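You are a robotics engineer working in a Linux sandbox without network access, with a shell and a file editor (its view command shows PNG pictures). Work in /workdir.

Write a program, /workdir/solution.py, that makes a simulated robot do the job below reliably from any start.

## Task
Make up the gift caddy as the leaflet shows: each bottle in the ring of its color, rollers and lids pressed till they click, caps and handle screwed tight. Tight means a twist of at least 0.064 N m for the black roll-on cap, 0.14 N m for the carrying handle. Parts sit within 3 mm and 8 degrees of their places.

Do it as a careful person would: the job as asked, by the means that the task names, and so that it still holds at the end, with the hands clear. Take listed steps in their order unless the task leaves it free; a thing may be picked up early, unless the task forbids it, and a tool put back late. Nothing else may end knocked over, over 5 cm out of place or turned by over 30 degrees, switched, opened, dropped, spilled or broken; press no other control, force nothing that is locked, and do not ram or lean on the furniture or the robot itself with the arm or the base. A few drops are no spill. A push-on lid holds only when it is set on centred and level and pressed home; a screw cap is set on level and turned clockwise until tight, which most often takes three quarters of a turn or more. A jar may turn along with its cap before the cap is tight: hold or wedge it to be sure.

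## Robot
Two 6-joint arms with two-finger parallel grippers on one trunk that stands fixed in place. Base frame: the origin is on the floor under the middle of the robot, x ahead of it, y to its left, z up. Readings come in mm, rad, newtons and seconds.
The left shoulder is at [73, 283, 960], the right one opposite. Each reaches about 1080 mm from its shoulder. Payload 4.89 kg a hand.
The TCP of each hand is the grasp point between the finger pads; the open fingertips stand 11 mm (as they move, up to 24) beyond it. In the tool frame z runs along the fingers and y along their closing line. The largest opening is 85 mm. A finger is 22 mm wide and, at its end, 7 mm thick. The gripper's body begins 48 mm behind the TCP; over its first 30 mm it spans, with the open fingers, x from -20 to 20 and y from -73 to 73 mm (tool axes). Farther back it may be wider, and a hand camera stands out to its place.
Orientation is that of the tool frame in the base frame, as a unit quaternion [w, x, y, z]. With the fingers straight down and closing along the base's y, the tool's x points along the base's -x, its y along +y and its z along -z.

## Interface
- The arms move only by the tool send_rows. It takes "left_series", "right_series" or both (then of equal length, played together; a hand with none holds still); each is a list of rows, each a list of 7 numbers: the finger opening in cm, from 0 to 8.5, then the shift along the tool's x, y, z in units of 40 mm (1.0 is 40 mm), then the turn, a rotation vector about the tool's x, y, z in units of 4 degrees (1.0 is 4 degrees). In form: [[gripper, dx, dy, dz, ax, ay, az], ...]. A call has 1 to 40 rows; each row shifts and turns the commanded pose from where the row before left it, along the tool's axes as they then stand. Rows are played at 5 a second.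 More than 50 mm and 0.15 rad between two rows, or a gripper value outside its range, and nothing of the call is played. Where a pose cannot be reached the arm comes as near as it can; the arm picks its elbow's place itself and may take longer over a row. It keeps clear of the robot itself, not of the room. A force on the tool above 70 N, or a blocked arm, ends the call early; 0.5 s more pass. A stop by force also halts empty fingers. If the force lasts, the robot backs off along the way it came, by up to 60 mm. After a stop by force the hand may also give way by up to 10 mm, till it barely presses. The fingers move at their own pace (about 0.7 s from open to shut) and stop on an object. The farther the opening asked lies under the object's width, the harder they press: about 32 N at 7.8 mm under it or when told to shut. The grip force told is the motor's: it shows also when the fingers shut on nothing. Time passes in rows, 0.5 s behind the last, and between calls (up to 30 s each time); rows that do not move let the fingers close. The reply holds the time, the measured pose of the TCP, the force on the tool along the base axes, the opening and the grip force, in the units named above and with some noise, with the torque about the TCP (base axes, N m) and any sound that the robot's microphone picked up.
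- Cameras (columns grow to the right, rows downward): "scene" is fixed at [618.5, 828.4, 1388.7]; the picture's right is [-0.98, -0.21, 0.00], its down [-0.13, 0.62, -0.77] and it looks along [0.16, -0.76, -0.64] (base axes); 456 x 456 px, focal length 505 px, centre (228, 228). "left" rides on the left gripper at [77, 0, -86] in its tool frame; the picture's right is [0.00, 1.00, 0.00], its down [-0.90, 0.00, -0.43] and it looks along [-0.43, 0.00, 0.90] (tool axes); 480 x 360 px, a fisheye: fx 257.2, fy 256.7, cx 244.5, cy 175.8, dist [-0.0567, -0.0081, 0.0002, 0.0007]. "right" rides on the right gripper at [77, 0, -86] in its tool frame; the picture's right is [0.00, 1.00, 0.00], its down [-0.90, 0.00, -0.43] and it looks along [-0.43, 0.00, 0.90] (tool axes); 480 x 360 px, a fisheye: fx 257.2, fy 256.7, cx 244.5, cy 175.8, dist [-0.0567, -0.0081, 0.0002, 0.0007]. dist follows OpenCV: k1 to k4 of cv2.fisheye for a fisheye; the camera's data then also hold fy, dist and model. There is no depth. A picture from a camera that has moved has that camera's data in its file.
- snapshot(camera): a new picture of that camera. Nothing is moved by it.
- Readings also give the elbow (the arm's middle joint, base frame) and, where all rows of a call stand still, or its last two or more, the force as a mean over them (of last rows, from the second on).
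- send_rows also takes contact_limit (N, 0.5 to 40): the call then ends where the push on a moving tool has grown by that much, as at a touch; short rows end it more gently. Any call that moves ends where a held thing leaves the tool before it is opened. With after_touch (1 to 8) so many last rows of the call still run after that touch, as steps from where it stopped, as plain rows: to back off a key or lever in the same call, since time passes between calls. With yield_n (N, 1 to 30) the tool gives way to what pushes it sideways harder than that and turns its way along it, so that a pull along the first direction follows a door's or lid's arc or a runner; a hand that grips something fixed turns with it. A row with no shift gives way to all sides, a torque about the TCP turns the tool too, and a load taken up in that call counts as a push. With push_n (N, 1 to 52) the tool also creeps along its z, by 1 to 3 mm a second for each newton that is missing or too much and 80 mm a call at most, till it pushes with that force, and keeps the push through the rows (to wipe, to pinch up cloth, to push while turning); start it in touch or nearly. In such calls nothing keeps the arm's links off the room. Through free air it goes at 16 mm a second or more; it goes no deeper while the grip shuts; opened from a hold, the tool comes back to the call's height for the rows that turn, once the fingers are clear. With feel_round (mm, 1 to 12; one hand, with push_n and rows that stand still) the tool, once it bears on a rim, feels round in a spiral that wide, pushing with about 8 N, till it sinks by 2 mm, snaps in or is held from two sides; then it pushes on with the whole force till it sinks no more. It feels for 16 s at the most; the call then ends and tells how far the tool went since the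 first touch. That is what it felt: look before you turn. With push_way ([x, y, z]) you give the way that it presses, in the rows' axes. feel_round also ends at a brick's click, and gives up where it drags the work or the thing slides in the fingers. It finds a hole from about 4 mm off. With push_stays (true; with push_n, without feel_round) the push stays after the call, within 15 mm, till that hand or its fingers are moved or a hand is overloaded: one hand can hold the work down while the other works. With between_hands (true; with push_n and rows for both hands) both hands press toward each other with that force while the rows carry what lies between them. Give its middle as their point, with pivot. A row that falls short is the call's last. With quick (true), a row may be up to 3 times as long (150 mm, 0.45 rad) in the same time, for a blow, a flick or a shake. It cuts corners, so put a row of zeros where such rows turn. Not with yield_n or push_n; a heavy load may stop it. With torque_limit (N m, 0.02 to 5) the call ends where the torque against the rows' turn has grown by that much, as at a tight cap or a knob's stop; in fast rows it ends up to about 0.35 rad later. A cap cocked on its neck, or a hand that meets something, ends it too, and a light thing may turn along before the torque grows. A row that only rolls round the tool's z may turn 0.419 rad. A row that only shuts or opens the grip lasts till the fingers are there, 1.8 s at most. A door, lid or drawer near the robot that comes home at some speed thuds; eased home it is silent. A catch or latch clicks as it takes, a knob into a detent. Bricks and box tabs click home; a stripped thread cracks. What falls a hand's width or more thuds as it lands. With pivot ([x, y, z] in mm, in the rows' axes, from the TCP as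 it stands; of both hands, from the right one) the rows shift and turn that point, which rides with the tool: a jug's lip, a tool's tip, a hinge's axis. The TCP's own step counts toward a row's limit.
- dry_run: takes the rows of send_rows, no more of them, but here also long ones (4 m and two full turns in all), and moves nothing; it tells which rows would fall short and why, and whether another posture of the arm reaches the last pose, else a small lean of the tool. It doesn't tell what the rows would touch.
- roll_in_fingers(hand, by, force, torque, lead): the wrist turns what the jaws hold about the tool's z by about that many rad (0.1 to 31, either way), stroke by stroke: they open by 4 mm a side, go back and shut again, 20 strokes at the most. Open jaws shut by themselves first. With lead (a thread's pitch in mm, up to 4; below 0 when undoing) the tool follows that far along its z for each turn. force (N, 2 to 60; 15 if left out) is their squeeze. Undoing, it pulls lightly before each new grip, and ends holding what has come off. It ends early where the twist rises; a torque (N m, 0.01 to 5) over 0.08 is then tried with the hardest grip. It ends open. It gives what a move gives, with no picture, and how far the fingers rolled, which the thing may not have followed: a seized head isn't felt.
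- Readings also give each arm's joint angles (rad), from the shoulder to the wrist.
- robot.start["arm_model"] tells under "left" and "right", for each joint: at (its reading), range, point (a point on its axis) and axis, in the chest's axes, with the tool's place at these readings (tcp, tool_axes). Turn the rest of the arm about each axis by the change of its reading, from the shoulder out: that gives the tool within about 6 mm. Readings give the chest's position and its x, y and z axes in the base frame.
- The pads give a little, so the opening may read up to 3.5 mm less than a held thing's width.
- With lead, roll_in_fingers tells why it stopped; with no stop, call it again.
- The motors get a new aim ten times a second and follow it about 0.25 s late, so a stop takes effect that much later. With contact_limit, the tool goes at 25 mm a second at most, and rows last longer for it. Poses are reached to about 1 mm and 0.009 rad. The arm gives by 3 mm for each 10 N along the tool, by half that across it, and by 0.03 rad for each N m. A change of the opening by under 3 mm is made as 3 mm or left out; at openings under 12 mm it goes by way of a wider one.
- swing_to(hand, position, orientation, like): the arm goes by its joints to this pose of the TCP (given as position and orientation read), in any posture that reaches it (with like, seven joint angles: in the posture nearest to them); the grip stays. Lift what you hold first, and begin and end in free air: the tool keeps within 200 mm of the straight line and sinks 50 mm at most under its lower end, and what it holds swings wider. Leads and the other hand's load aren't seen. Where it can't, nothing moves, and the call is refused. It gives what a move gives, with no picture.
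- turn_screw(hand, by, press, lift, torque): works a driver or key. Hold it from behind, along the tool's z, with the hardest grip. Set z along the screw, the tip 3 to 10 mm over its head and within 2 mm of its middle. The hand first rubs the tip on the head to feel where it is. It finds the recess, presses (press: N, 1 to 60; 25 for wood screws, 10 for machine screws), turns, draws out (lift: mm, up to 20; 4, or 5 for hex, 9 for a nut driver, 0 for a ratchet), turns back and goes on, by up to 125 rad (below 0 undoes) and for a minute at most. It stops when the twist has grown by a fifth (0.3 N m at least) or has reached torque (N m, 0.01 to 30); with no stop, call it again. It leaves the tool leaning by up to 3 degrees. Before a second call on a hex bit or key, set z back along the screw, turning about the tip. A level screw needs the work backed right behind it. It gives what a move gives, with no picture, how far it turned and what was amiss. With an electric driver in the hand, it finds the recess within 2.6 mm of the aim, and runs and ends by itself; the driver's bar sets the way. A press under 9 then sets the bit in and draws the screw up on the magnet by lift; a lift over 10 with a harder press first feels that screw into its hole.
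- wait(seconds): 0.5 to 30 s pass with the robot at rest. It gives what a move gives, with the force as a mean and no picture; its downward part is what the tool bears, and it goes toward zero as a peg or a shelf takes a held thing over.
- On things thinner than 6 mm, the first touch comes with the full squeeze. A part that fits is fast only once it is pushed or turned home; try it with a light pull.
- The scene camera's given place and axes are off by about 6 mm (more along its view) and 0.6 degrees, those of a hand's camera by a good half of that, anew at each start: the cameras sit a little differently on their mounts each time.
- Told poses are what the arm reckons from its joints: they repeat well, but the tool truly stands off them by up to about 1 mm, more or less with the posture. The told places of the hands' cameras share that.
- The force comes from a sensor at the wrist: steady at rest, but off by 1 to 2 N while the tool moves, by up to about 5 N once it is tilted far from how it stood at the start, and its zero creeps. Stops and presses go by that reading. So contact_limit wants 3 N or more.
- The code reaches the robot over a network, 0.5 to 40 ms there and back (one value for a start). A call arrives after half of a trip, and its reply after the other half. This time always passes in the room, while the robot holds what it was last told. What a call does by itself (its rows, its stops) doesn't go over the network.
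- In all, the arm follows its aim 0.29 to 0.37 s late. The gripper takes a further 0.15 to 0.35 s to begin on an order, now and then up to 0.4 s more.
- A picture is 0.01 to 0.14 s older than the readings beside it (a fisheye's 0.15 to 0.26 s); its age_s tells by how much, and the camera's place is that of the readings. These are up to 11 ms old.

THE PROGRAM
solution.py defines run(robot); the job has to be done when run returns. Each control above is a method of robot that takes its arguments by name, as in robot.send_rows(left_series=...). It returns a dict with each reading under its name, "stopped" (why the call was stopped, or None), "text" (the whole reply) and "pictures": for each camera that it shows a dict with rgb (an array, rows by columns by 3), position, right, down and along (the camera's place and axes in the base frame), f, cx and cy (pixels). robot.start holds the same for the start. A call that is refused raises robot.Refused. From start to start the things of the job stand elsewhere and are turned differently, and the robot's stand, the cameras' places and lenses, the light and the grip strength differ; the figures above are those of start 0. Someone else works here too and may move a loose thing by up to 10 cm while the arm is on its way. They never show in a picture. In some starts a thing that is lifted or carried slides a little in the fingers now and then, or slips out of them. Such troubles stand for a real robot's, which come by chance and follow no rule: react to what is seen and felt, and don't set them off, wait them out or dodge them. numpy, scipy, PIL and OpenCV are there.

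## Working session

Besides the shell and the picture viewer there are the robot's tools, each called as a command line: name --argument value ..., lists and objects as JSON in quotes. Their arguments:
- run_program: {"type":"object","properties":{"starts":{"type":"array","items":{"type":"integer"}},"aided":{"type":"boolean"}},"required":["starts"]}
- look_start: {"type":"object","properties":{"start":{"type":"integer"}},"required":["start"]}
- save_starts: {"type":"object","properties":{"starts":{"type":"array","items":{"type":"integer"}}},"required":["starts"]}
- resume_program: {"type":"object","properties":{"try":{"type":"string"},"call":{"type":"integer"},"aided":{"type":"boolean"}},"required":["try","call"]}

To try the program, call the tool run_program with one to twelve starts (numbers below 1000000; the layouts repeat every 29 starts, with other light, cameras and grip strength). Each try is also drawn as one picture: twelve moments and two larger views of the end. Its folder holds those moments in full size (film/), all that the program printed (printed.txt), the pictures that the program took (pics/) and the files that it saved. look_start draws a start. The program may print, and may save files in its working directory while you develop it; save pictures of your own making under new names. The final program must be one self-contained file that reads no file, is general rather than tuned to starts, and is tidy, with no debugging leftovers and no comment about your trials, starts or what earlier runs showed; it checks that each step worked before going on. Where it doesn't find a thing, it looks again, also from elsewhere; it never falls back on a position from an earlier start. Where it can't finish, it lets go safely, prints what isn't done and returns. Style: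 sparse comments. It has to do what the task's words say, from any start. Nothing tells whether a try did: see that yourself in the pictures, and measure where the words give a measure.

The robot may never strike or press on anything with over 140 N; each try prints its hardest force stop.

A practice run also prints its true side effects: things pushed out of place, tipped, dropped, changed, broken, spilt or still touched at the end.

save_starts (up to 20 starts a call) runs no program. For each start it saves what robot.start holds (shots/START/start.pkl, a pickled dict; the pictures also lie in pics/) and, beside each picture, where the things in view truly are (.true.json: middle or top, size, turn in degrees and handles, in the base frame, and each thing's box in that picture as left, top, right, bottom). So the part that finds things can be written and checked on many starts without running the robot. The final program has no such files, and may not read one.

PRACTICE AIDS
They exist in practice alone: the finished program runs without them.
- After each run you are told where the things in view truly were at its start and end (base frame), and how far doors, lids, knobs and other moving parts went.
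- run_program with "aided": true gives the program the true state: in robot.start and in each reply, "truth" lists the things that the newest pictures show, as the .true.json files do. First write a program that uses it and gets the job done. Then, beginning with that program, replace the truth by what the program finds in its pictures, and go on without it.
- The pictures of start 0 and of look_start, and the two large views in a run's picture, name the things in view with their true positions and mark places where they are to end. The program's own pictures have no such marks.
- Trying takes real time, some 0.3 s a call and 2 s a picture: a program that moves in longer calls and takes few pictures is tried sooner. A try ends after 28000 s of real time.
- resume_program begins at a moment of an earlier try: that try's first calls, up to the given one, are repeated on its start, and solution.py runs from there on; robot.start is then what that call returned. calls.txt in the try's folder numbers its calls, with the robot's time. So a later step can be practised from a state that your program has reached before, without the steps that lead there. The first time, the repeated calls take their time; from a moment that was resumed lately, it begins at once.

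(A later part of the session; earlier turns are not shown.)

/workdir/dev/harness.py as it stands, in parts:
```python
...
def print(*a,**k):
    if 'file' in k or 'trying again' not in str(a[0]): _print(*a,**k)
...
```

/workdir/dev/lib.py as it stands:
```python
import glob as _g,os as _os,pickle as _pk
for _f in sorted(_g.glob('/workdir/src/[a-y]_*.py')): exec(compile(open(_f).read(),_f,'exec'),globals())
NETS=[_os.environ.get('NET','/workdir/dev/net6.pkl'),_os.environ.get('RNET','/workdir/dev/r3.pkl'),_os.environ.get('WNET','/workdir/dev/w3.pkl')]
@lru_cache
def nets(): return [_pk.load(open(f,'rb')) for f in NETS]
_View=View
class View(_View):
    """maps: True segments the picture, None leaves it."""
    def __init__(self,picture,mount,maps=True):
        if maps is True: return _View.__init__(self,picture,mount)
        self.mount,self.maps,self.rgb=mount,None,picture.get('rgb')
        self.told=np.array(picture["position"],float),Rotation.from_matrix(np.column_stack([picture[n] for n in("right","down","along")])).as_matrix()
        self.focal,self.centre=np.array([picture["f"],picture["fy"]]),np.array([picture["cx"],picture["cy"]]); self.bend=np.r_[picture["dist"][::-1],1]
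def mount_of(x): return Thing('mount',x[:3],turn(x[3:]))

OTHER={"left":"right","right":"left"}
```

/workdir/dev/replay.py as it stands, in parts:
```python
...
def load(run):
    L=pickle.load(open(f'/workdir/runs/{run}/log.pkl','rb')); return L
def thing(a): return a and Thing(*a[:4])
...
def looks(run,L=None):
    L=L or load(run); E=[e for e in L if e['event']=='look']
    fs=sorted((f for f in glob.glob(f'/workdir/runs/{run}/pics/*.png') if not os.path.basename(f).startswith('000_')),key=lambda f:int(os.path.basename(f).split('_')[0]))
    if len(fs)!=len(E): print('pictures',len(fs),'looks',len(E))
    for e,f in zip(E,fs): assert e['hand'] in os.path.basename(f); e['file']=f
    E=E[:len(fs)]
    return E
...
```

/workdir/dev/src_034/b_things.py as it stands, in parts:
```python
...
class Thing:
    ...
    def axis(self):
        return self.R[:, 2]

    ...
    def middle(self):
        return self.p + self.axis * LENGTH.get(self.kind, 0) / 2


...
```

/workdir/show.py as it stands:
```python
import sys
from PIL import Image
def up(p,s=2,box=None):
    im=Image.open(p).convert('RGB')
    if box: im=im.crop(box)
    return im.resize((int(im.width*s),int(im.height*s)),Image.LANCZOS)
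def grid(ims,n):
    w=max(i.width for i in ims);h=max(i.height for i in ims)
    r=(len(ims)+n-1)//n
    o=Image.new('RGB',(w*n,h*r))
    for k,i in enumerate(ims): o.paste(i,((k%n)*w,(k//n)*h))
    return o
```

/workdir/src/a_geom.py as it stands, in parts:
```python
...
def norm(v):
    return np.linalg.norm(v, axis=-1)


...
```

run_program --starts '[137,138,139,140,141,142,143,144,145,146,147,148]' --aided true

```text
start 137: the program ran to its end; ended at 1983 s after 1175 calls; force stops 0; side effects: none; picture: runs/034_start137/film.png
truly, at the start (base frame, mm): caddy block middle [804.0, -50.0, 752.0], turned -100.0 degrees; lavender roll-on bottle middle [977.0, 240.0, 787.0], turned -73.0 degrees; tea tree roll-on bottle middle [895.0, 362.0, 777.0], turned 68.0 degrees; rose roll-on bottle middle [975.0, 197.0, 787.0], turned 99.0 degrees; citrus roll-on bottle middle [936.0, 253.0, 787.0], turned -90.0 degrees; honey balm pot middle [823.0, -250.0, 767.0], turned -128.0 degrees; honey balm pot middle [904.0, -334.0, 767.0], turned 144.0 degrees; honey balm pot middle [831.0, -499.0, 757.0], turned -79.0 degrees; small honey dipper middle [956.0, -273.0, 794.0], turned -91.0 degrees; ball roller middle [769.0, 269.0, 758.0], turned 98.0 degrees; black roll-on cap middle [842.0, 254.0, 765.0], turned -95.0 degrees; ball roller middle [815.0, 330.0, 758.0], turned -1.0 degrees; black roll-on cap middle [848.0, 356.0, 755.0], turned -1.0 degrees; ball roller middle [951.0, 363.0, 748.0], turned 94.0 degrees; black roll-on cap middle [748.0, 384.0, 755.0], turned 41.0 degrees; ball roller middle [783.0, 141.0, 765.0], turned -90.0 degrees
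truly, at the end (base frame, mm): caddy block middle [803.0, -51.0, 752.0], turned -100.0 degrees; lavender roll-on bottle middle [862.0, 23.0, 786.0], turned -48.0 degrees; tea tree roll-on bottle middle [852.0, -31.0, 786.0], turned 4.0 degrees; rose roll-on bottle middle [843.0, -87.0, 786.0], turned 50.0 degrees; citrus roll-on bottle middle [834.0, -142.0, 786.0], turned -150.0 degrees; honey balm pot middle [758.0, -42.0, 766.0], turned -114.0 degrees; honey balm pot middle [771.0, 29.0, 766.0], turned 176.0 degrees; honey balm pot middle [744.0, -113.0, 766.0], turned -49.0 degrees; small honey dipper middle [784.0, -140.0, 794.0], turned -80.0 degrees; black roll-on cap middle [852.0, -31.0, 827.0], turned 63.0 degrees; black roll-on cap middle [843.0, -87.0, 827.0], turned 98.0 degrees; black roll-on cap middle [862.0, 23.0, 827.0], turned -165.0 degrees; black roll-on cap middle [834.0, -142.0, 827.0], turned 75.0 degrees; gold balm lid middle [758.0, -42.0, 781.0], turned 93.0 degrees; gold balm lid middle [771.0, 29.0, 781.0], turned -76.0 degrees; gold balm lid middle [744.0, -113.0, 781.0], turned 49.0 degrees
The caddy is made up.
[]

start 138: the program ran to its end; ended at 2191 s after 1290 calls; force stops 0; side effects: none; picture: runs/034_start138/film.png
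truly, at the start (base frame, mm): caddy block middle [802.0, -50.0, 752.0], turned -38.0 degrees; lavender roll-on bottle middle [966.0, 151.0, 765.0], turned -87.0 degrees; tea tree roll-on bottle middle [780.0, 288.0, 787.0], turned 92.0 degrees; rose roll-on bottle middle [963.0, 284.0, 777.0], turned 166.0 degrees; citrus roll-on bottle middle [920.0, 218.0, 787.0], turned 127.0 degrees; honey balm pot middle [794.0, -237.0, 767.0], turned -156.0 degrees; honey balm pot middle [953.0, -373.0, 757.0], turned 174.0 degrees; honey balm pot middle [830.0, -459.0, 763.0], turned 17.0 degrees; small honey dipper middle [893.0, -275.0, 794.0], turned -90.0 degrees; ball roller middle [805.0, 377.0, 748.0], turned -3.0 degrees; black roll-on cap middle [706.0, 377.0, 755.0], turned 0.0 degrees; ball roller middle [871.0, 366.0, 748.0], turned 59.0 degrees; black roll-on cap middle [847.0, 375.0, 753.0], turned 177.0 degrees; ball roller middle [845.0, 197.0, 758.0], turned 33.0 degrees; black roll-on cap middle [763.0, 220.0, 765.0], turned -142.0 degrees; ball roller middle [759.0, 122.0, 758.0], turned 66.0 degrees
truly, at the end (base frame, mm): caddy block middle [802.0, -50.0, 752.0], turned -38.0 degrees; lavender roll-on bottle middle [764.0, 37.0, 786.0], turned -77.0 degrees; tea tree roll-on bottle middle [809.0, 3.0, 786.0], turned 72.0 degrees; rose roll-on bottle middle [852.0, -32.0, 786.0], turned 147.0 degrees; citrus roll-on bottle middle [896.0, -65.0, 786.0], turned 107.0 degrees; honey balm pot middle [774.0, -87.0, 766.0], turned -139.0 degrees; honey balm pot middle [717.0, -43.0, 766.0], turned -171.0 degrees; honey balm pot middle [830.0, -130.0, 766.0], turned 98.0 degrees; small honey dipper middle [872.0, -109.0, 794.0], turned -70.0 degrees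; black roll-on cap middle [852.0, -32.0, 827.0], turned 158.0 degrees; ball roller middle [871.0, 366.0, 748.0], turned 59.0 degrees; black roll-on cap middle [847.0, 375.0, 753.0], turned 177.0 degrees; black roll-on cap middle [809.0, 3.0, 827.0], turned 84.0 degrees; black roll-on cap middle [764.0, 37.0, 827.0], turned 83.0 degrees; gold balm lid middle [717.0, -43.0, 781.0], turned 31.0 degrees; gold balm lid middle [774.0, -87.0, 781.0], turned -77.0 degrees
Not done: citrus roller, citrus cap
['the roller is not where it was', 'the roller is not where it was', 'the roller is not where it was', 'the roller is not where it was', 'the roller is not where it was', 'the roller is not where it was']

start 139: the program ran to its end; ended at 2455 s after 1469 calls; force stops 0; side effects: none; picture: runs/034_start139/film.png
truly, at the start (base frame, mm): caddy block middle [828.0, 47.0, 752.0], turned -98.0 degrees; lavender roll-on bottle middle [974.0, 381.0, 753.0], turned -90.0 degrees; tea tree roll-on bottle middle [732.0, 454.0, 777.0], turned 139.0 degrees; rose roll-on bottle middle [972.0, 254.0, 771.0], turned 115.0 degrees; citrus roll-on bottle middle [982.0, 337.0, 753.0], turned -88.0 degrees; honey balm pot middle [800.0, -143.0, 767.0], turned -55.0 degrees; honey balm pot middle [720.0, -245.0, 767.0], turned 74.0 degrees; honey balm pot middle [821.0, -374.0, 757.0], turned 102.0 degrees; small honey dipper middle [893.0, -175.0, 794.0], turned -90.0 degrees; ball roller middle [753.0, 387.0, 758.0], turned -72.0 degrees; black roll-on cap middle [847.0, 455.0, 755.0], turned 90.0 degrees; ball roller middle [789.0, 434.0, 758.0], turned -27.0 degrees; black roll-on cap middle [764.0, 308.0, 765.0], turned -133.0 degrees; ball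 roller middle [841.0, 413.0, 758.0], turned -35.0 degrees; black roll-on cap middle [833.0, 298.0, 765.0], turned -21.0 degrees; ball roller middle [744.0, 113.0, 748.0], turned 106.0 degrees
truly, at the end (base frame, mm): caddy block middle [829.0, 48.0, 752.0], turned -98.0 degrees; lavender roll-on bottle middle [886.0, 125.0, 786.0], turned -177.0 degrees; tea tree roll-on bottle middle [878.0, 70.0, 786.0], turned 79.0 degrees; rose roll-on bottle middle [872.0, 14.0, 786.0], turned -170.0 degrees; citrus roll-on bottle middle [864.0, -42.0, 786.0], turned -102.0 degrees; honey balm pot middle [793.0, 125.0, 766.0], turned -44.0 degrees; honey balm pot middle [785.0, 54.0, 766.0], turned 102.0 degrees; honey balm pot middle [775.0, -17.0, 766.0], turned 129.0 degrees; small honey dipper middle [815.0, -43.0, 794.0], turned -81.0 degrees; black roll-on cap middle [872.0, 14.0, 827.0], turned 160.0 degrees; black roll-on cap middle [886.0, 125.0, 827.0], turned 27.0 degrees; black roll-on cap middle [878.0, 70.0, 827.0], turned 140.0 degrees; black roll-on cap middle [864.0, -42.0, 827.0], turned 2.0 degrees; gold balm lid middle [785.0, 54.0, 781.0], turned 32.0 degrees; gold balm lid middle [793.0, 125.0, 781.0], turned 179.0 degrees; gold balm lid middle [775.0, -17.0, 781.0], turned -81.0 degrees
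The caddy is made up.
['the cap is not where it was', 'the cap is not where it was']

start 140: the program ran to its end; ended at 1999 s after 1188 calls; force stops 0; side effects: none; picture: runs/034_start140/film.png
truly, at the start (base frame, mm): caddy block middle [812.0, -77.0, 752.0], turned 20.0 degrees; lavender roll-on bottle middle [981.0, 238.0, 753.0], turned -100.0 degrees; tea tree roll-on bottle middle [912.0, 332.0, 787.0], turned -75.0 degrees; rose roll-on bottle middle [978.0, 160.0, 753.0], turned 94.0 degrees; citrus roll-on bottle middle [967.0, 188.0, 777.0], turned 177.0 degrees; honey balm pot middle [772.0, -245.0, 767.0], turned 86.0 degrees; honey balm pot middle [656.0, -273.0, 757.0], turned 61.0 degrees; honey balm pot middle [779.0, -485.0, 757.0], turned 127.0 degrees; small honey dipper middle [893.0, -275.0, 794.0], turned -90.0 degrees; ball roller middle [892.0, 371.0, 748.0], turned -31.0 degrees; black roll-on cap middle [847.0, 302.0, 765.0], turned 90.0 degrees; ball roller middle [759.0, 377.0, 748.0], turned -163.0 degrees; black roll-on cap middle [801.0, 303.0, 765.0], turned 123.0 degrees; ball roller middle [712.0, 287.0, 758.0], turned -89.0 degrees; black roll-on cap middle [808.0, 197.0, 765.0], turned -90.0 degrees; ball roller middle [789.0, 123.0, 758.0], turned 0.0 degrees
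truly, at the end (base frame, mm): caddy block middle [812.0, -77.0, 752.0], turned 20.0 degrees; lavender roll-on bottle middle [718.0, -63.0, 786.0], turned 161.0 degrees; tea tree roll-on bottle middle [770.0, -42.0, 786.0], turned -109.0 degrees; rose roll-on bottle middle [822.0, -24.0, 786.0], turned -18.0 degrees; citrus roll-on bottle middle [876.0, -4.0, 786.0], turned 157.0 degrees; honey balm pot middle [828.0, -120.0, 766.0], turned 99.0 degrees; honey balm pot middle [760.0, -145.0, 766.0], turned 75.0 degrees; honey balm pot middle [894.0, -95.0, 766.0], turned 158.0 degrees; small honey dipper middle [899.0, -48.0, 793.0], turned -25.0 degrees; black roll-on cap middle [770.0, -42.0, 827.0], turned -127.0 degrees; black roll-on cap middle [822.0, -24.0, 827.0], turned -81.0 degrees; black roll-on cap middle [718.0, -63.0, 827.0], turned 60.0 degrees; black roll-on cap middle [876.0, -4.0, 827.0], turned 17.0 degrees; gold balm lid middle [828.0, -120.0, 781.0], turned -108.0 degrees; gold balm lid middle [760.0, -145.0, 781.0], turned -75.0 degrees; gold balm lid middle [894.0, -95.0, 781.0], turned -74.0 degrees
The caddy is made up.
[]

start 141: the program ran to its end; ended at 1969 s after 1135 calls; force stops 0; side effects: none; picture: runs/034_start141/film.png
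truly, at the start (base frame, mm): caddy block middle [811.0, -59.0, 752.0], turned -3.0 degrees; lavender roll-on bottle middle [886.0, 197.0, 787.0], turned -90.0 degrees; tea tree roll-on bottle middle [844.0, 251.0, 787.0], turned -105.0 degrees; rose roll-on bottle middle [979.0, 226.0, 753.0], turned -91.0 degrees; citrus roll-on bottle middle [950.0, 158.0, 777.0], turned -99.0 degrees; honey balm pot middle [948.0, -258.0, 762.0], turned -54.0 degrees; honey balm pot middle [744.0, -255.0, 767.0], turned 76.0 degrees; honey balm pot middle [713.0, -472.0, 757.0], turned -166.0 degrees; small honey dipper middle [893.0, -275.0, 794.0], turned -90.0 degrees; ball roller middle [715.0, 188.0, 758.0], turned -89.0 degrees; black roll-on cap middle [916.0, 356.0, 755.0], turned 103.0 degrees; ball roller middle [713.0, 326.0, 758.0], turned 143.0 degrees; black roll-on cap middle [767.0, 334.0, 765.0], turned 171.0 degrees; ball roller middle [818.0, 198.0, 758.0], turned 156.0 degrees; black roll-on cap middle [858.0, 361.0, 755.0], turned -7.0 degrees; ball roller middle [770.0, 132.0, 758.0], turned 42.0 degrees
truly, at the end (base frame, mm): caddy block middle [811.0, -59.0, 752.0], turned -3.0 degrees; lavender roll-on bottle middle [730.0, -9.0, 786.0], turned -118.0 degrees; tea tree roll-on bottle middle [786.0, -11.0, 786.0], turned -122.0 degrees; rose roll-on bottle middle [840.0, -14.0, 786.0], turned 79.0 degrees; citrus roll-on bottle middle [897.0, -17.0, 786.0], turned -121.0 degrees; honey balm pot middle [880.0, -109.0, 766.0], turned -44.0 degrees; honey balm pot middle [807.0, -104.0, 766.0], turned 92.0 degrees; honey balm pot middle [736.0, -100.0, 766.0], turned -137.0 degrees; small honey dipper middle [903.0, -66.0, 794.0], turned -47.0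 degrees; black roll-on cap middle [897.0, -17.0, 827.0], turned 154.0 degrees; black roll-on cap middle [730.0, -9.0, 827.0], turned -33.0 degrees; black roll-on cap middle [840.0, -14.0, 827.0], turned -96.0 degrees; black roll-on cap middle [786.0, -11.0, 827.0], turned 142.0 degrees; gold balm lid middle [807.0, -104.0, 781.0], turned -146.0 degrees; gold balm lid middle [736.0, -100.0, 781.0], turned -2.0 degrees; gold balm lid middle [880.0, -109.0, 781.0], turned -74.0 degrees
The caddy is made up.
[]

start 142: the program ran to its end; ended at 1884 s after 1120 calls; force stops 0; side effects: none; picture: runs/034_start142/film.png
truly, at the start (base frame, mm): caddy block middle [820.0, -4.0, 752.0], turned 74.0 degrees; lavender roll-on bottle middle [915.0, 255.0, 787.0], turned -122.0 degrees; tea tree roll-on bottle middle [852.0, 370.0, 787.0], turned 147.0 degrees; rose roll-on bottle middle [926.0, 192.0, 787.0], turned -55.0 degrees; citrus roll-on bottle middle [968.0, 292.0, 777.0], turned 58.0 degrees; honey balm pot middle [836.0, -203.0, 767.0], turned -95.0 degrees; honey balm pot middle [673.0, -253.0, 757.0], turned -48.0 degrees; honey balm pot middle [821.0, -351.0, 767.0], turned -91.0 degrees; small honey dipper middle [903.0, -228.0, 794.0], turned -91.0 degrees; ball roller middle [775.0, 403.0, 748.0], turned -141.0 degrees; black roll-on cap middle [760.0, 346.0, 765.0], turned 32.0 degrees; ball roller middle [844.0, 263.0, 758.0], turned 73.0 degrees; black roll-on cap middle [716.0, 408.0, 755.0], turned 145.0 degrees; ball roller middle [835.0, 329.0, 758.0], turned 102.0 degrees; black roll-on cap middle [768.0, 243.0, 765.0], turned -85.0 degrees; ball roller middle [733.0, 191.0, 765.0], turned -90.0 degrees
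truly, at the end (base frame, mm): caddy block middle [821.0, -3.0, 752.0], turned 74.0 degrees; lavender roll-on bottle middle [753.0, -70.0, 786.0], turned -141.0 degrees; tea tree roll-on bottle middle [768.0, -18.0, 786.0], turned 103.0 degrees; rose roll-on bottle middle [785.0, 36.0, 786.0], turned -116.0 degrees; citrus roll-on bottle middle [799.0, 90.0, 786.0], turned 17.0 degrees; honey balm pot middle [865.0, -17.0, 766.0], turned -79.0 degrees; honey balm pot middle [884.0, 53.0, 766.0], turned -27.0 degrees; honey balm pot middle [843.0, -86.0, 766.0], turned -78.0 degrees; small honey dipper middle [850.0, 85.0, 794.0], turned -75.0 degrees; black roll-on cap middle [768.0, -18.0, 827.0], turned -160.0 degrees; black roll-on cap middle [799.0, 90.0, 827.0], turned -139.0 degrees; black roll-on cap middle [753.0, -70.0, 827.0], turned 66.0 degrees; black roll-on cap middle [785.0, 36.0, 827.0], turned -107.0 degrees; gold balm lid middle [865.0, -17.0, 781.0], turned 125.0 degrees; gold balm lid middle [843.0, -86.0, 781.0], turned -78.0 degrees; gold balm lid middle [884.0, 53.0, 781.0], turned 54.0 degrees
The caddy is made up.
['the fingers missed the roller', 'the roller is not where it was']

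start 143: the program ran to its end; ended at 2078 s after 1142 calls; force stops 0; side effects: none; picture: runs/034_start143/film.png
truly, at the start (base frame, mm): caddy block middle [789.0, 27.0, 752.0], turned -179.0 degrees; lavender roll-on bottle middle [975.0, 234.0, 753.0], turned -89.0 degrees; tea tree roll-on bottle middle [846.0, 372.0, 787.0], turned 117.0 degrees; rose roll-on bottle middle [945.0, 302.0, 777.0], turned 139.0 degrees; citrus roll-on bottle middle [899.0, 331.0, 787.0], turned 163.0 degrees; honey balm pot middle [813.0, -200.0, 767.0], turned -90.0 degrees; honey balm pot middle [678.0, -304.0, 764.0], turned 99.0 degrees; honey balm pot middle [821.0, -419.0, 757.0], turned 80.0 degrees; small honey dipper middle [893.0, -225.0, 794.0], turned -90.0 degrees; ball roller middle [793.0, 273.0, 758.0], turned -37.0 degrees; black roll-on cap middle [752.0, 415.0, 755.0], turned -67.0 degrees; ball roller middle [700.0, 298.0, 758.0], turned -43.0 degrees; black roll-on cap middle [846.0, 318.0, 765.0], turned -13.0 degrees; ball roller middle [794.0, 378.0, 758.0], turned 1.0 degrees; black roll-on cap middle [856.0, 255.0, 765.0], turned -155.0 degrees; ball roller middle [802.0, 146.0, 748.0], turned -80.0 degrees
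truly, at the end (base frame, mm): caddy block middle [787.0, 28.0, 752.0], turned -179.0 degrees; lavender roll-on bottle middle [871.0, -16.0, 786.0], turned -67.0 degrees; tea tree roll-on bottle middle [816.0, -18.0, 786.0], turned 99.0 degrees; rose roll-on bottle middle [760.0, -19.0, 786.0], turned 113.0 degrees; citrus roll-on bottle middle [703.0, -20.0, 786.0], turned 132.0 degrees; honey balm pot middle [859.0, 76.0, 766.0], turned -58.0 degrees; honey balm pot middle [714.0, 73.0, 766.0], turned 131.0 degrees; honey balm pot middle [786.0, 75.0, 766.0], turned 114.0 degrees; small honey dipper middle [695.0, 29.0, 794.0], turned -44.0 degrees; black roll-on cap middle [703.0, -20.0, 827.0], turned 20.0 degrees; black roll-on cap middle [816.0, -18.0, 827.0], turned 149.0 degrees; black roll-on cap middle [871.0, -16.0, 827.0], turned -3.0 degrees; black roll-on cap middle [760.0, -19.0, 827.0], turned 33.0 degrees; gold balm lid middle [859.0, 76.0, 781.0], turned -76.0 degrees; gold balm lid middle [714.0, 73.0, 781.0], turned -150.0 degrees; gold balm lid middle [786.0, 75.0, 781.0], turned -69.0 degrees
The caddy is made up.
['the bottle is not where it was', 'stopped in row 3 (right hand): the held thing left the tool; the commanded pose is now the measured one', 'the fingers met something on the way to the roller']

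start 144: the program ran to its end; ended at 1832 s after 1136 calls; force stops 0; side effects: none; picture: runs/034_start144/film.png
truly, at the start (base frame, mm): caddy block middle [735.0, 56.0, 752.0], turned 3.0 degrees; lavender roll-on bottle middle [885.0, 242.0, 787.0], turned -51.0 degrees; tea tree roll-on bottle middle [841.0, 354.0, 787.0], turned 45.0 degrees; rose roll-on bottle middle [976.0, 289.0, 753.0], turned -91.0 degrees; citrus roll-on bottle middle [960.0, 367.0, 777.0], turned 17.0 degrees; honey balm pot middle [650.0, -146.0, 757.0], turned -128.0 degrees; honey balm pot middle [813.0, -225.0, 767.0], turned -90.0 degrees; honey balm pot middle [828.0, -329.0, 767.0], turned 173.0 degrees; small honey dipper middle [893.0, -175.0, 794.0], turned -90.0 degrees; ball roller middle [769.0, 362.0, 758.0], turned 77.0 degrees; black roll-on cap middle [842.0, 400.0, 765.0], turned -173.0 degrees; ball roller middle [703.0, 326.0, 758.0], turned -24.0 degrees; black roll-on cap middle [704.0, 473.0, 753.0], turned -172.0 degrees; ball roller middle [819.0, 471.0, 748.0], turned 9.0 degrees; black roll-on cap middle [916.0, 426.0, 765.0], turned -138.0 degrees; ball roller middle [769.0, 211.0, 758.0], turned 169.0 degrees
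truly, at the end (base frame, mm): caddy block middle [736.0, 56.0, 752.0], turned 3.0 degrees; lavender roll-on bottle middle [649.0, 97.0, 786.0], turned -69.0 degrees; tea tree roll-on bottle middle [705.0, 101.0, 786.0], turned 31.0 degrees; rose roll-on bottle middle [762.0, 105.0, 786.0], turned 91.0 degrees; citrus roll-on bottle middle [818.0, 108.0, 786.0], turned 0.0 degrees; honey balm pot middle [738.0, 10.0, 766.0], turned -102.0 degrees; honey balm pot middle [810.0, 14.0, 766.0], turned -75.0 degrees; honey balm pot middle [666.0, 7.0, 766.0], turned -159.0 degrees; small honey dipper middle [828.0, 59.0, 793.0], turned -53.0 degrees; black roll-on cap middle [649.0, 97.0, 827.0], turned -15.0 degrees; black roll-on cap middle [818.0, 108.0, 827.0], turned -33.0 degrees; black roll-on cap middle [762.0, 105.0, 827.0], turned -6.0 degrees; black roll-on cap middle [705.0, 101.0, 827.0], turned -87.0 degrees; gold balm lid middle [738.0, 10.0, 781.0], turned -94.0 degrees; gold balm lid middle [666.0, 7.0, 781.0], turned -154.0 degrees; gold balm lid middle [810.0, 14.0, 781.0], turned -26.0 degrees
The caddy is made up.
[]

start 145: the program ran to its end; ended at 1949 s after 1180 calls; force stops 0; side effects: none; picture: runs/034_start145/film.png
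truly, at the start (base frame, mm): caddy block middle [844.0, 55.0, 752.0], turned 48.0 degrees; lavender roll-on bottle middle [886.0, 297.0, 787.0], turned -90.0 degrees; tea tree roll-on bottle middle [785.0, 476.0, 777.0], turned -64.0 degrees; rose roll-on bottle middle [945.0, 253.0, 777.0], turned -39.0 degrees; citrus roll-on bottle middle [958.0, 335.0, 777.0], turned 166.0 degrees; honey balm pot middle [957.0, -270.0, 757.0], turned -130.0 degrees; honey balm pot middle [813.0, -225.0, 767.0], turned -90.0 degrees; honey balm pot middle [832.0, -388.0, 757.0], turned -153.0 degrees; small honey dipper middle [893.0, -175.0, 794.0], turned -90.0 degrees; ball roller middle [752.0, 340.0, 758.0], turned 61.0 degrees; black roll-on cap middle [713.0, 459.0, 755.0], turned -20.0 degrees; ball roller middle [843.0, 364.0, 758.0], turned 1.0 degrees; black roll-on cap middle [752.0, 381.0, 765.0], turned -2.0 degrees; ball roller middle [704.0, 397.0, 758.0], turned -54.0 degrees; black roll-on cap middle [808.0, 297.0, 765.0], turned -90.0 degrees; ball roller middle [766.0, 241.0, 758.0], turned 37.0 degrees
truly, at the end (base frame, mm): caddy block middle [845.0, 54.0, 752.0], turned 48.0 degrees; lavender roll-on bottle middle [755.0, 23.0, 786.0], turned -110.0 degrees; tea tree roll-on bottle middle [793.0, 64.0, 786.0], turned -82.0 degrees; rose roll-on bottle middle [830.0, 106.0, 786.0], turned -34.0 degrees; citrus roll-on bottle middle [868.0, 147.0, 786.0], turned 170.0 degrees; honey balm pot middle [879.0, 23.0, 766.0], turned -118.0 degrees; honey balm pot middle [831.0, -30.0, 766.0], turned -75.0 degrees; honey balm pot middle [927.0, 76.0, 766.0], turned -107.0 degrees; small honey dipper middle [910.0, 121.0, 794.0], turned -85.0 degrees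; black roll-on cap middle [830.0, 106.0, 827.0], turned 58.0 degrees; black roll-on cap middle [868.0, 147.0, 827.0], turned 119.0 degrees; black roll-on cap middle [755.0, 23.0, 827.0], turned 74.0 degrees; black roll-on cap middle [793.0, 64.0, 827.0], turned -155.0 degrees; gold balm lid middle [831.0, -30.0, 781.0], turned -84.0 degrees; gold balm lid middle [927.0, 76.0, 781.0], turned -56.0 degrees; gold balm lid middle [879.0, 23.0, 781.0], turned -33.0 degrees
The caddy is made up.
['the handle is not screwed home']

start 146: the program ran to its end; ended at 2034 s after 1180 calls; force stops 0; side effects: none; picture: runs/034_start146/film.png
truly, at the start (base frame, mm): caddy block middle [804.0, -29.0, 752.0], turned 22.0 degrees; lavender roll-on bottle middle [942.0, 200.0, 777.0], turned -156.0 degrees; tea tree roll-on bottle middle [812.0, 277.0, 787.0], turned -39.0 degrees; rose roll-on bottle middle [974.0, 273.0, 753.0], turned 90.0 degrees; citrus roll-on bottle middle [981.0, 156.0, 753.0], turned -79.0 degrees; honey balm pot middle [813.0, -250.0, 767.0], turned -90.0 degrees; honey balm pot middle [661.0, -243.0, 757.0], turned 75.0 degrees; honey balm pot middle [813.0, -400.0, 767.0], turned -90.0 degrees; small honey dipper middle [893.0, -275.0, 794.0], turned -90.0 degrees; ball roller middle [911.0, 372.0, 748.0], turned -161.0 degrees; black roll-on cap middle [792.0, 371.0, 753.0], turned 8.0 degrees; ball roller middle [808.0, 235.0, 758.0], turned -165.0 degrees; black roll-on cap middle [721.0, 384.0, 755.0], turned 59.0 degrees; ball roller middle [772.0, 221.0, 758.0], turned -32.0 degrees; black roll-on cap middle [729.0, 277.0, 765.0], turned 168.0 degrees; ball roller middle [755.0, 130.0, 758.0], turned -73.0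 degrees
truly, at the end (base frame, mm): caddy block middle [804.0, -29.0, 752.0], turned 22.0 degrees; lavender roll-on bottle middle [709.0, -17.0, 786.0], turned -157.0 degrees; tea tree roll-on bottle middle [761.0, 4.0, 786.0], turned -54.0 degrees; rose roll-on bottle middle [812.0, 24.0, 786.0], turned 96.0 degrees; citrus roll-on bottle middle [865.0, 46.0, 786.0], turned 180.0 degrees; honey balm pot middle [887.0, -44.0, 766.0], turned -75.0 degrees; honey balm pot middle [820.0, -71.0, 766.0], turned 85.0 degrees; honey balm pot middle [755.0, -97.0, 766.0], turned -59.0 degrees; small honey dipper middle [890.0, 2.0, 794.0], turned -24.0 degrees; black roll-on cap middle [865.0, 46.0, 827.0], turned 122.0 degrees; black roll-on cap middle [761.0, 4.0, 827.0], turned 178.0 degrees; black roll-on cap middle [812.0, 24.0, 827.0], turned 48.0 degrees; black roll-on cap middle [709.0, -17.0, 827.0], turned 36.0 degrees; gold balm lid middle [887.0, -44.0, 781.0], turned 16.0 degrees; gold balm lid middle [755.0, -97.0, 781.0], turned -163.0 degrees; gold balm lid middle [820.0, -71.0, 781.0], turned -34.0 degrees
The caddy is made up.
[]

start 147: the program ran to its end; ended at 1991 s after 1208 calls; force stops 0; side effects: none; picture: runs/034_start147/film.png
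truly, at the start (base frame, mm): caddy block middle [793.0, -21.0, 752.0], turned -21.0 degrees; lavender roll-on bottle middle [1014.0, 258.0, 777.0], turned -133.0 degrees; tea tree roll-on bottle middle [902.0, 352.0, 787.0], turned 96.0 degrees; rose roll-on bottle middle [1006.0, 194.0, 777.0], turned 4.0 degrees; citrus roll-on bottle middle [992.0, 325.0, 777.0], turned 28.0 degrees; honey balm pot middle [713.0, -271.0, 757.0], turned -1.0 degrees; honey balm pot middle [997.0, -212.0, 763.0], turned -113.0 degrees; honey balm pot middle [850.0, -427.0, 757.0], turned -120.0 degrees; small honey dipper middle [943.0, -225.0, 794.0], turned -90.0 degrees; ball roller middle [838.0, 421.0, 748.0], turned 71.0 degrees; black roll-on cap middle [957.0, 415.0, 755.0], turned -103.0 degrees; ball roller middle [826.0, 480.0, 748.0], turned -51.0 degrees; black roll-on cap middle [833.0, 352.0, 765.0], turned 41.0 degrees; ball roller middle [775.0, 410.0, 748.0], turned 36.0 degrees; black roll-on cap middle [761.0, 280.0, 765.0], turned -47.0 degrees; ball roller middle [803.0, 168.0, 758.0], turned -8.0 degrees
truly, at the end (base frame, mm): caddy block middle [794.0, -23.0, 752.0], turned -21.0 degrees; lavender roll-on bottle middle [732.0, 49.0, 786.0], turned -131.0 degrees; tea tree roll-on bottle middle [784.0, 30.0, 786.0], turned 78.0 degrees; rose roll-on bottle middle [836.0, 11.0, 786.0], turned -6.0 degrees; citrus roll-on bottle middle [889.0, -10.0, 786.0], turned 13.0 degrees; honey balm pot middle [710.0, -40.0, 766.0], turned 13.0 degrees; honey balm pot middle [844.0, -92.0, 766.0], turned -115.0 degrees; honey balm pot middle [777.0, -66.0, 766.0], turned -90.0 degrees; small honey dipper middle [878.0, -58.0, 794.0], turned -71.0 degrees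; black roll-on cap middle [784.0, 30.0, 827.0], turned -14.0 degrees; black roll-on cap middle [732.0, 49.0, 827.0], turned -114.0 degrees; black roll-on cap middle [836.0, 11.0, 827.0], turned 37.0 degrees; black roll-on cap middle [889.0, -10.0, 827.0], turned 180.0 degrees; gold balm lid middle [777.0, -66.0, 781.0], turned -72.0 degrees; gold balm lid middle [710.0, -40.0, 781.0], turned -59.0 degrees; gold balm lid middle [844.0, -92.0, 781.0], turned -70.0 degrees
The caddy is made up.
[]

start 148: the program ran to its end; ended at 2002 s after 1182 calls; force stops 0; side effects: none; picture: runs/034_start148/film.png
truly, at the start (base frame, mm): caddy block middle [775.0, 54.0, 752.0], turned 39.0 degrees; lavender roll-on bottle middle [944.0, 276.0, 777.0], turned 127.0 degrees; tea tree roll-on bottle middle [841.0, 457.0, 777.0], turned 149.0 degrees; rose roll-on bottle middle [979.0, 300.0, 753.0], turned 87.0 degrees; citrus roll-on bottle middle [886.0, 353.0, 787.0], turned -90.0 degrees; honey balm pot middle [804.0, -156.0, 767.0], turned -87.0 degrees; honey balm pot middle [808.0, -231.0, 767.0], turned -87.0 degrees; honey balm pot middle [743.0, -377.0, 757.0], turned -157.0 degrees; small honey dipper middle [885.0, -177.0, 794.0], turned -87.0 degrees; ball roller middle [765.0, 312.0, 758.0], turned -70.0 degrees; black roll-on cap middle [704.0, 465.0, 755.0], turned 68.0 degrees; ball roller middle [727.0, 317.0, 758.0], turned -106.0 degrees; black roll-on cap middle [834.0, 354.0, 765.0], turned -44.0 degrees; ball roller middle [765.0, 401.0, 758.0], turned -73.0 degrees; black roll-on cap middle [841.0, 297.0, 765.0], turned -27.0 degrees; ball roller middle [733.0, 241.0, 765.0], turned -90.0 degrees
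truly, at the end (base frame, mm): caddy block middle [777.0, 54.0, 752.0], turned 39.0 degrees; lavender roll-on bottle middle [683.0, 37.0, 786.0], turned 110.0 degrees; tea tree roll-on bottle middle [726.0, 71.0, 786.0], turned 118.0 degrees; rose roll-on bottle middle [770.0, 107.0, 786.0], turned 61.0 degrees; citrus roll-on bottle middle [812.0, 143.0, 786.0], turned -117.0 degrees; honey balm pot middle [805.0, 18.0, 766.0], turned -87.0 degrees; honey balm pot middle [749.0, -27.0, 766.0], turned -68.0 degrees; honey balm pot middle [861.0, 64.0, 766.0], turned -99.0 degrees; small honey dipper middle [850.0, 110.0, 794.0], turned -27.0 degrees; black roll-on cap middle [812.0, 143.0, 827.0], turned 143.0 degrees; black roll-on cap middle [770.0, 107.0, 827.0], turned 121.0 degrees; black roll-on cap middle [726.0, 71.0, 827.0], turned 157.0 degrees; black roll-on cap middle [683.0, 37.0, 827.0], turned 71.0 degrees; gold balm lid middle [861.0, 64.0, 781.0], turned -76.0 degrees; gold balm lid middle [749.0, -27.0, 781.0], turned -70.0 degrees; gold balm lid middle [805.0, 18.0, 781.0], turned -71.0 degrees
The caddy is made up.
['the bottle slipped out of the fingers', 'the handle slipped out of the fingers']
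```

```bash
cd /workdir/dev; export OPENBLAS_NUM_THREADS=1; tail -3 t7.log; python summ.py 034 2>&1 | cut -c1-260; grep -n -E "TROUBLE|^ *[0-9.]+ -- .*roller|pick .* roller" ../runs/034_start138/log.txt | cut -c1-150 | head -40
```

```text
7381 0.60 78 200 112 146 95 336 269 74 40 180 64 177 83 76 103 90 73 105 137
8969 0.70 74 183 104 139 83 301 229 70 35 166 57 168 76 69 98 87 71 102 125
10772 0.80 68 167 94 121 76 288 218 65 33 159 53 150 71 65 92 80 65 93 113
137 9.5:.26 9.5:.42 9.5:.50 9.5:.16 25.2:.46 snaps 7 | b1211 r1111 c1121 p111 l111 d1 h1 | merit 0.58 [] real 2798 cpu 112
138 9.6:.28 9.8:.28 9.5:.32 25.1:.25 snaps 6 | b1111 r111 c111 p111 l111 d1 h1 | merit 0.58 [] real 2970 cpu 207
139 9.4:.32 9.5:.48 9.5:.55 9.5:.24 25.1:.36 snaps 7 | b1111 r1111 c1111 p111 l111 d1 h1 | merit 0.81 [] real 3512 cpu 110
140 9.7:.35 9.5:.32 9.6:.26 9.5:.25 25.0:.22 snaps 7 | b1111 r1111 c1111 p311 l111 d1 h1 | merit 0.65 [] real 2828 cpu 107
141 9.6:.25 9.6:.19 9.6:.44 9.5:.47 25.1:.48 snaps 7 | b1111 r1111 c1111 p112 l111 d1 h1 | merit 0.62 [] real 2788 cpu 106
142 9.6:.38 9.5:.26 9.6:.24 9.6:.25 25.1:.21 snaps 7 | b1111 r1111 c1111 p111 l111 d1 h1 | merit 0.74 [] real 2615 cpu 108
143 9.5:.35 9.6:.28 9.5:.35 9.7:.53 25.1:.41 snaps 7 | b1111 r1111 c1111 p111 l111 d1 h1 | merit 0.84 [] real 2849 cpu 128
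144 9.7:.42 9.5:.46 9.5:.51 9.7:.38 25.2:.38 snaps 7 | b1121 r1111 c1111 p111 l111 d1 h1 | merit 0.65 [] real 2609 cpu 94
145 9.7:.46 9.4:.29 9.5:.18 9.5:.52 25.1:.26 25.2:.41 snaps 7 | b1111 r1111 c1111 p112 l111 d1 h1 | merit 0.79 [] real 2764 cpu 93
146 9.5:.42 9.7:.32 9.5:.18 9.5:.48 25.2:.31 snaps 7 | b1111 r1111 c1111 p111 l111 d1 h3 | merit 0.73 [] real 2831 cpu 140
147 9.5:.37 9.6:.20 9.6:.49 9.5:.29 25.1:.47 snaps 7 | b1111 r1111 c1111 p111 l111 d1 hX | merit 0.5 [] real 2757 cpu 103
148 9.5:.39 9.7:.41 9.7:.28 9.5:.37 25.2:.33 snaps 7 | b1111 r1111 c1111 p311 l111 d1 h1 | merit 0.72 [] real 2791 cpu 121
51: 313.1 -- lavender roller (-84, 46) real 414 cpu 34
52: 328.0 pick left roller [805.6, 375.9, 748.0] [-0.06, -1.0, 0.0] lean 45 open 21
60: 361.5 -- lavender roller (-84, 46) real 471 cpu 37
69: 384.5 -- green roller (-28, 46) real 496 cpu 37
70: 393.4 TROUBLE the roller is not where it was
71: 396.2 -- green roller (-28, 46) real 509 cpu 38
72: 425.7 pick left roller [809.7, 241.2, 758.0] [-0.68, 0.73, 0.0] lean 45 open 21
80: 459.0 -- green roller (-28, 46) real 581 cpu 42
89: 482.7 -- rose roller (28, 46) real 605 cpu 42
90: 498.6 pick left roller [759.4, 122.3, 758.0] [0.92, -0.39, 0.0] lean 15 open 21
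98: 532.3 -- rose roller (28, 46) real 668 cpu 51
108: 552.6 -- citrus roller (84, 46) real 691 cpu 51
109: 567.8 TROUBLE the roller is not where it was
110: 573.7 -- citrus roller (84, 46) real 736 cpu 60
111: 610.8 TROUBLE the roller is not where it was
112: 614.1 -- citrus roller (84, 46) real 787 cpu 69
113: 647.7 TROUBLE the roller is not where it was
114: 651.0 -- citrus roller (84, 46) real 834 cpu 79
115: 685.4 TROUBLE the roller is not where it was
116: 688.7 -- citrus roller (84, 46) real 884 cpu 88
117: 721.5 TROUBLE the roller is not where it was
118: 724.7 -- citrus roller (84, 46) real 929 cpu 96
119: 758.4 TROUBLE the roller is not where it was
120: 761.6 -- citrus roller (84, 46) real 978 cpu 105
121: 794.1 TROUBLE the roller is not where it was
122: 797.5 -- citrus roller (84, 46) real 1023 cpu 114
123: 830.2 TROUBLE the roller is not where it was
124: 833.5 -- citrus roller (84, 46) real 1068 cpu 121
125: 866.8 TROUBLE the roller is not where it was
126: 870.1 -- citrus roller (84, 46) real 1117 cpu 130
127: 901.9 TROUBLE the roller is not where it was
128: 905.1 -- citrus roller (84, 46) real 1160 cpu 138
129: 938.2 TROUBLE the roller is not where it was
130: 941.5 -- citrus roller (84, 46) real 1206 cpu 146
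131: 975.4 TROUBLE the roller is not where it was
132: 978.7 -- citrus roller (84, 46) real 1254 cpu 156
133:1011.0 TROUBLE the roller is not where it was
134:1014.3 -- citrus roller (84, 46) real 1300 cpu 164
135:1048.1 TROUBLE the roller is not where it was
```

```bash
cd /workdir/dev; export OPENBLAS_NUM_THREADS=1; C="[871,366,748]" S=30 python ev.py 034_start138 552 612 3; python - <<'E'
from replay import *
run='034_start138'; L=load(run); E=[e for e in looks(run,L) if 552<e['t']<612]
for e in E: print(round(e['t']),e['hand'],e['tag'],np.round(e['position']),round(norm(np.array(e['position'])-[871,366,748])),[(thing(a).middle.round(1).tolist(),thing(a).axis.round(2).tolist()) for a in e['model']['loose'] if a[0]=='roller'])
print([t for t in E[0]['truth'] if 'roller' in t['name']])
E
```

```text
564 left fetch [821. 486. 937.] 229 [([871.0, 365.6, 748.0], [0.85, -0.52, 0.0])]
568 left fetch [696. 365. 896.] 229 [([871.0, 365.6, 748.0], [0.85, -0.52, 0.0])]
578 left find [716. 381. 981.] 280 []
580 left find [847. 401. 981.] 237 []
583 left find [934. 311. 982.] 248 []
590 left find [900. 120. 981.] 340 []
592 left find [782. 224. 981.] 286 []
595 left find [671. 151. 981.] 375 []
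607 left fetch [822. 486. 938.] 230 [([870.7, 365.6, 748.0], [0.85, -0.52, 0.0])]
611 left fetch [696. 366. 897.] 229 [([870.7, 365.6, 748.0], [0.85, -0.52, 0.0])]
[{'name': 'ball roller', 'centre': [764.0, 37.0, 826.0], 'size': [16.0, 16.0, 22.0], 'yaw': -9.0, 'tilt': 0, 'foot_top_z': [815.0, 838.0]}, {'name': 'ball roller', 'centre': [871.0, 366.0, 748.0], 'size': [16.0, 16.0, 22.0], 'yaw': 59.0, 'tilt': 90, 'foot_top_z': [737.0, 759.0]}, {'name': 'ball roller', 'centre': [809.0, 4.0, 826.0], 'size': [16.0, 16.0, 22.0], 'yaw': 100.0, 'tilt': 0, 'foot_top_z': [815.0, 838.0]}, {'name': 'ball roller', 'centre': [853.0, -31.0, 826.0], 'size': [16.0, 16.0, 22.0], 'yaw': 66.0, 'tilt': 0, 'foot_top_z': [815.0, 838.0]}]
```

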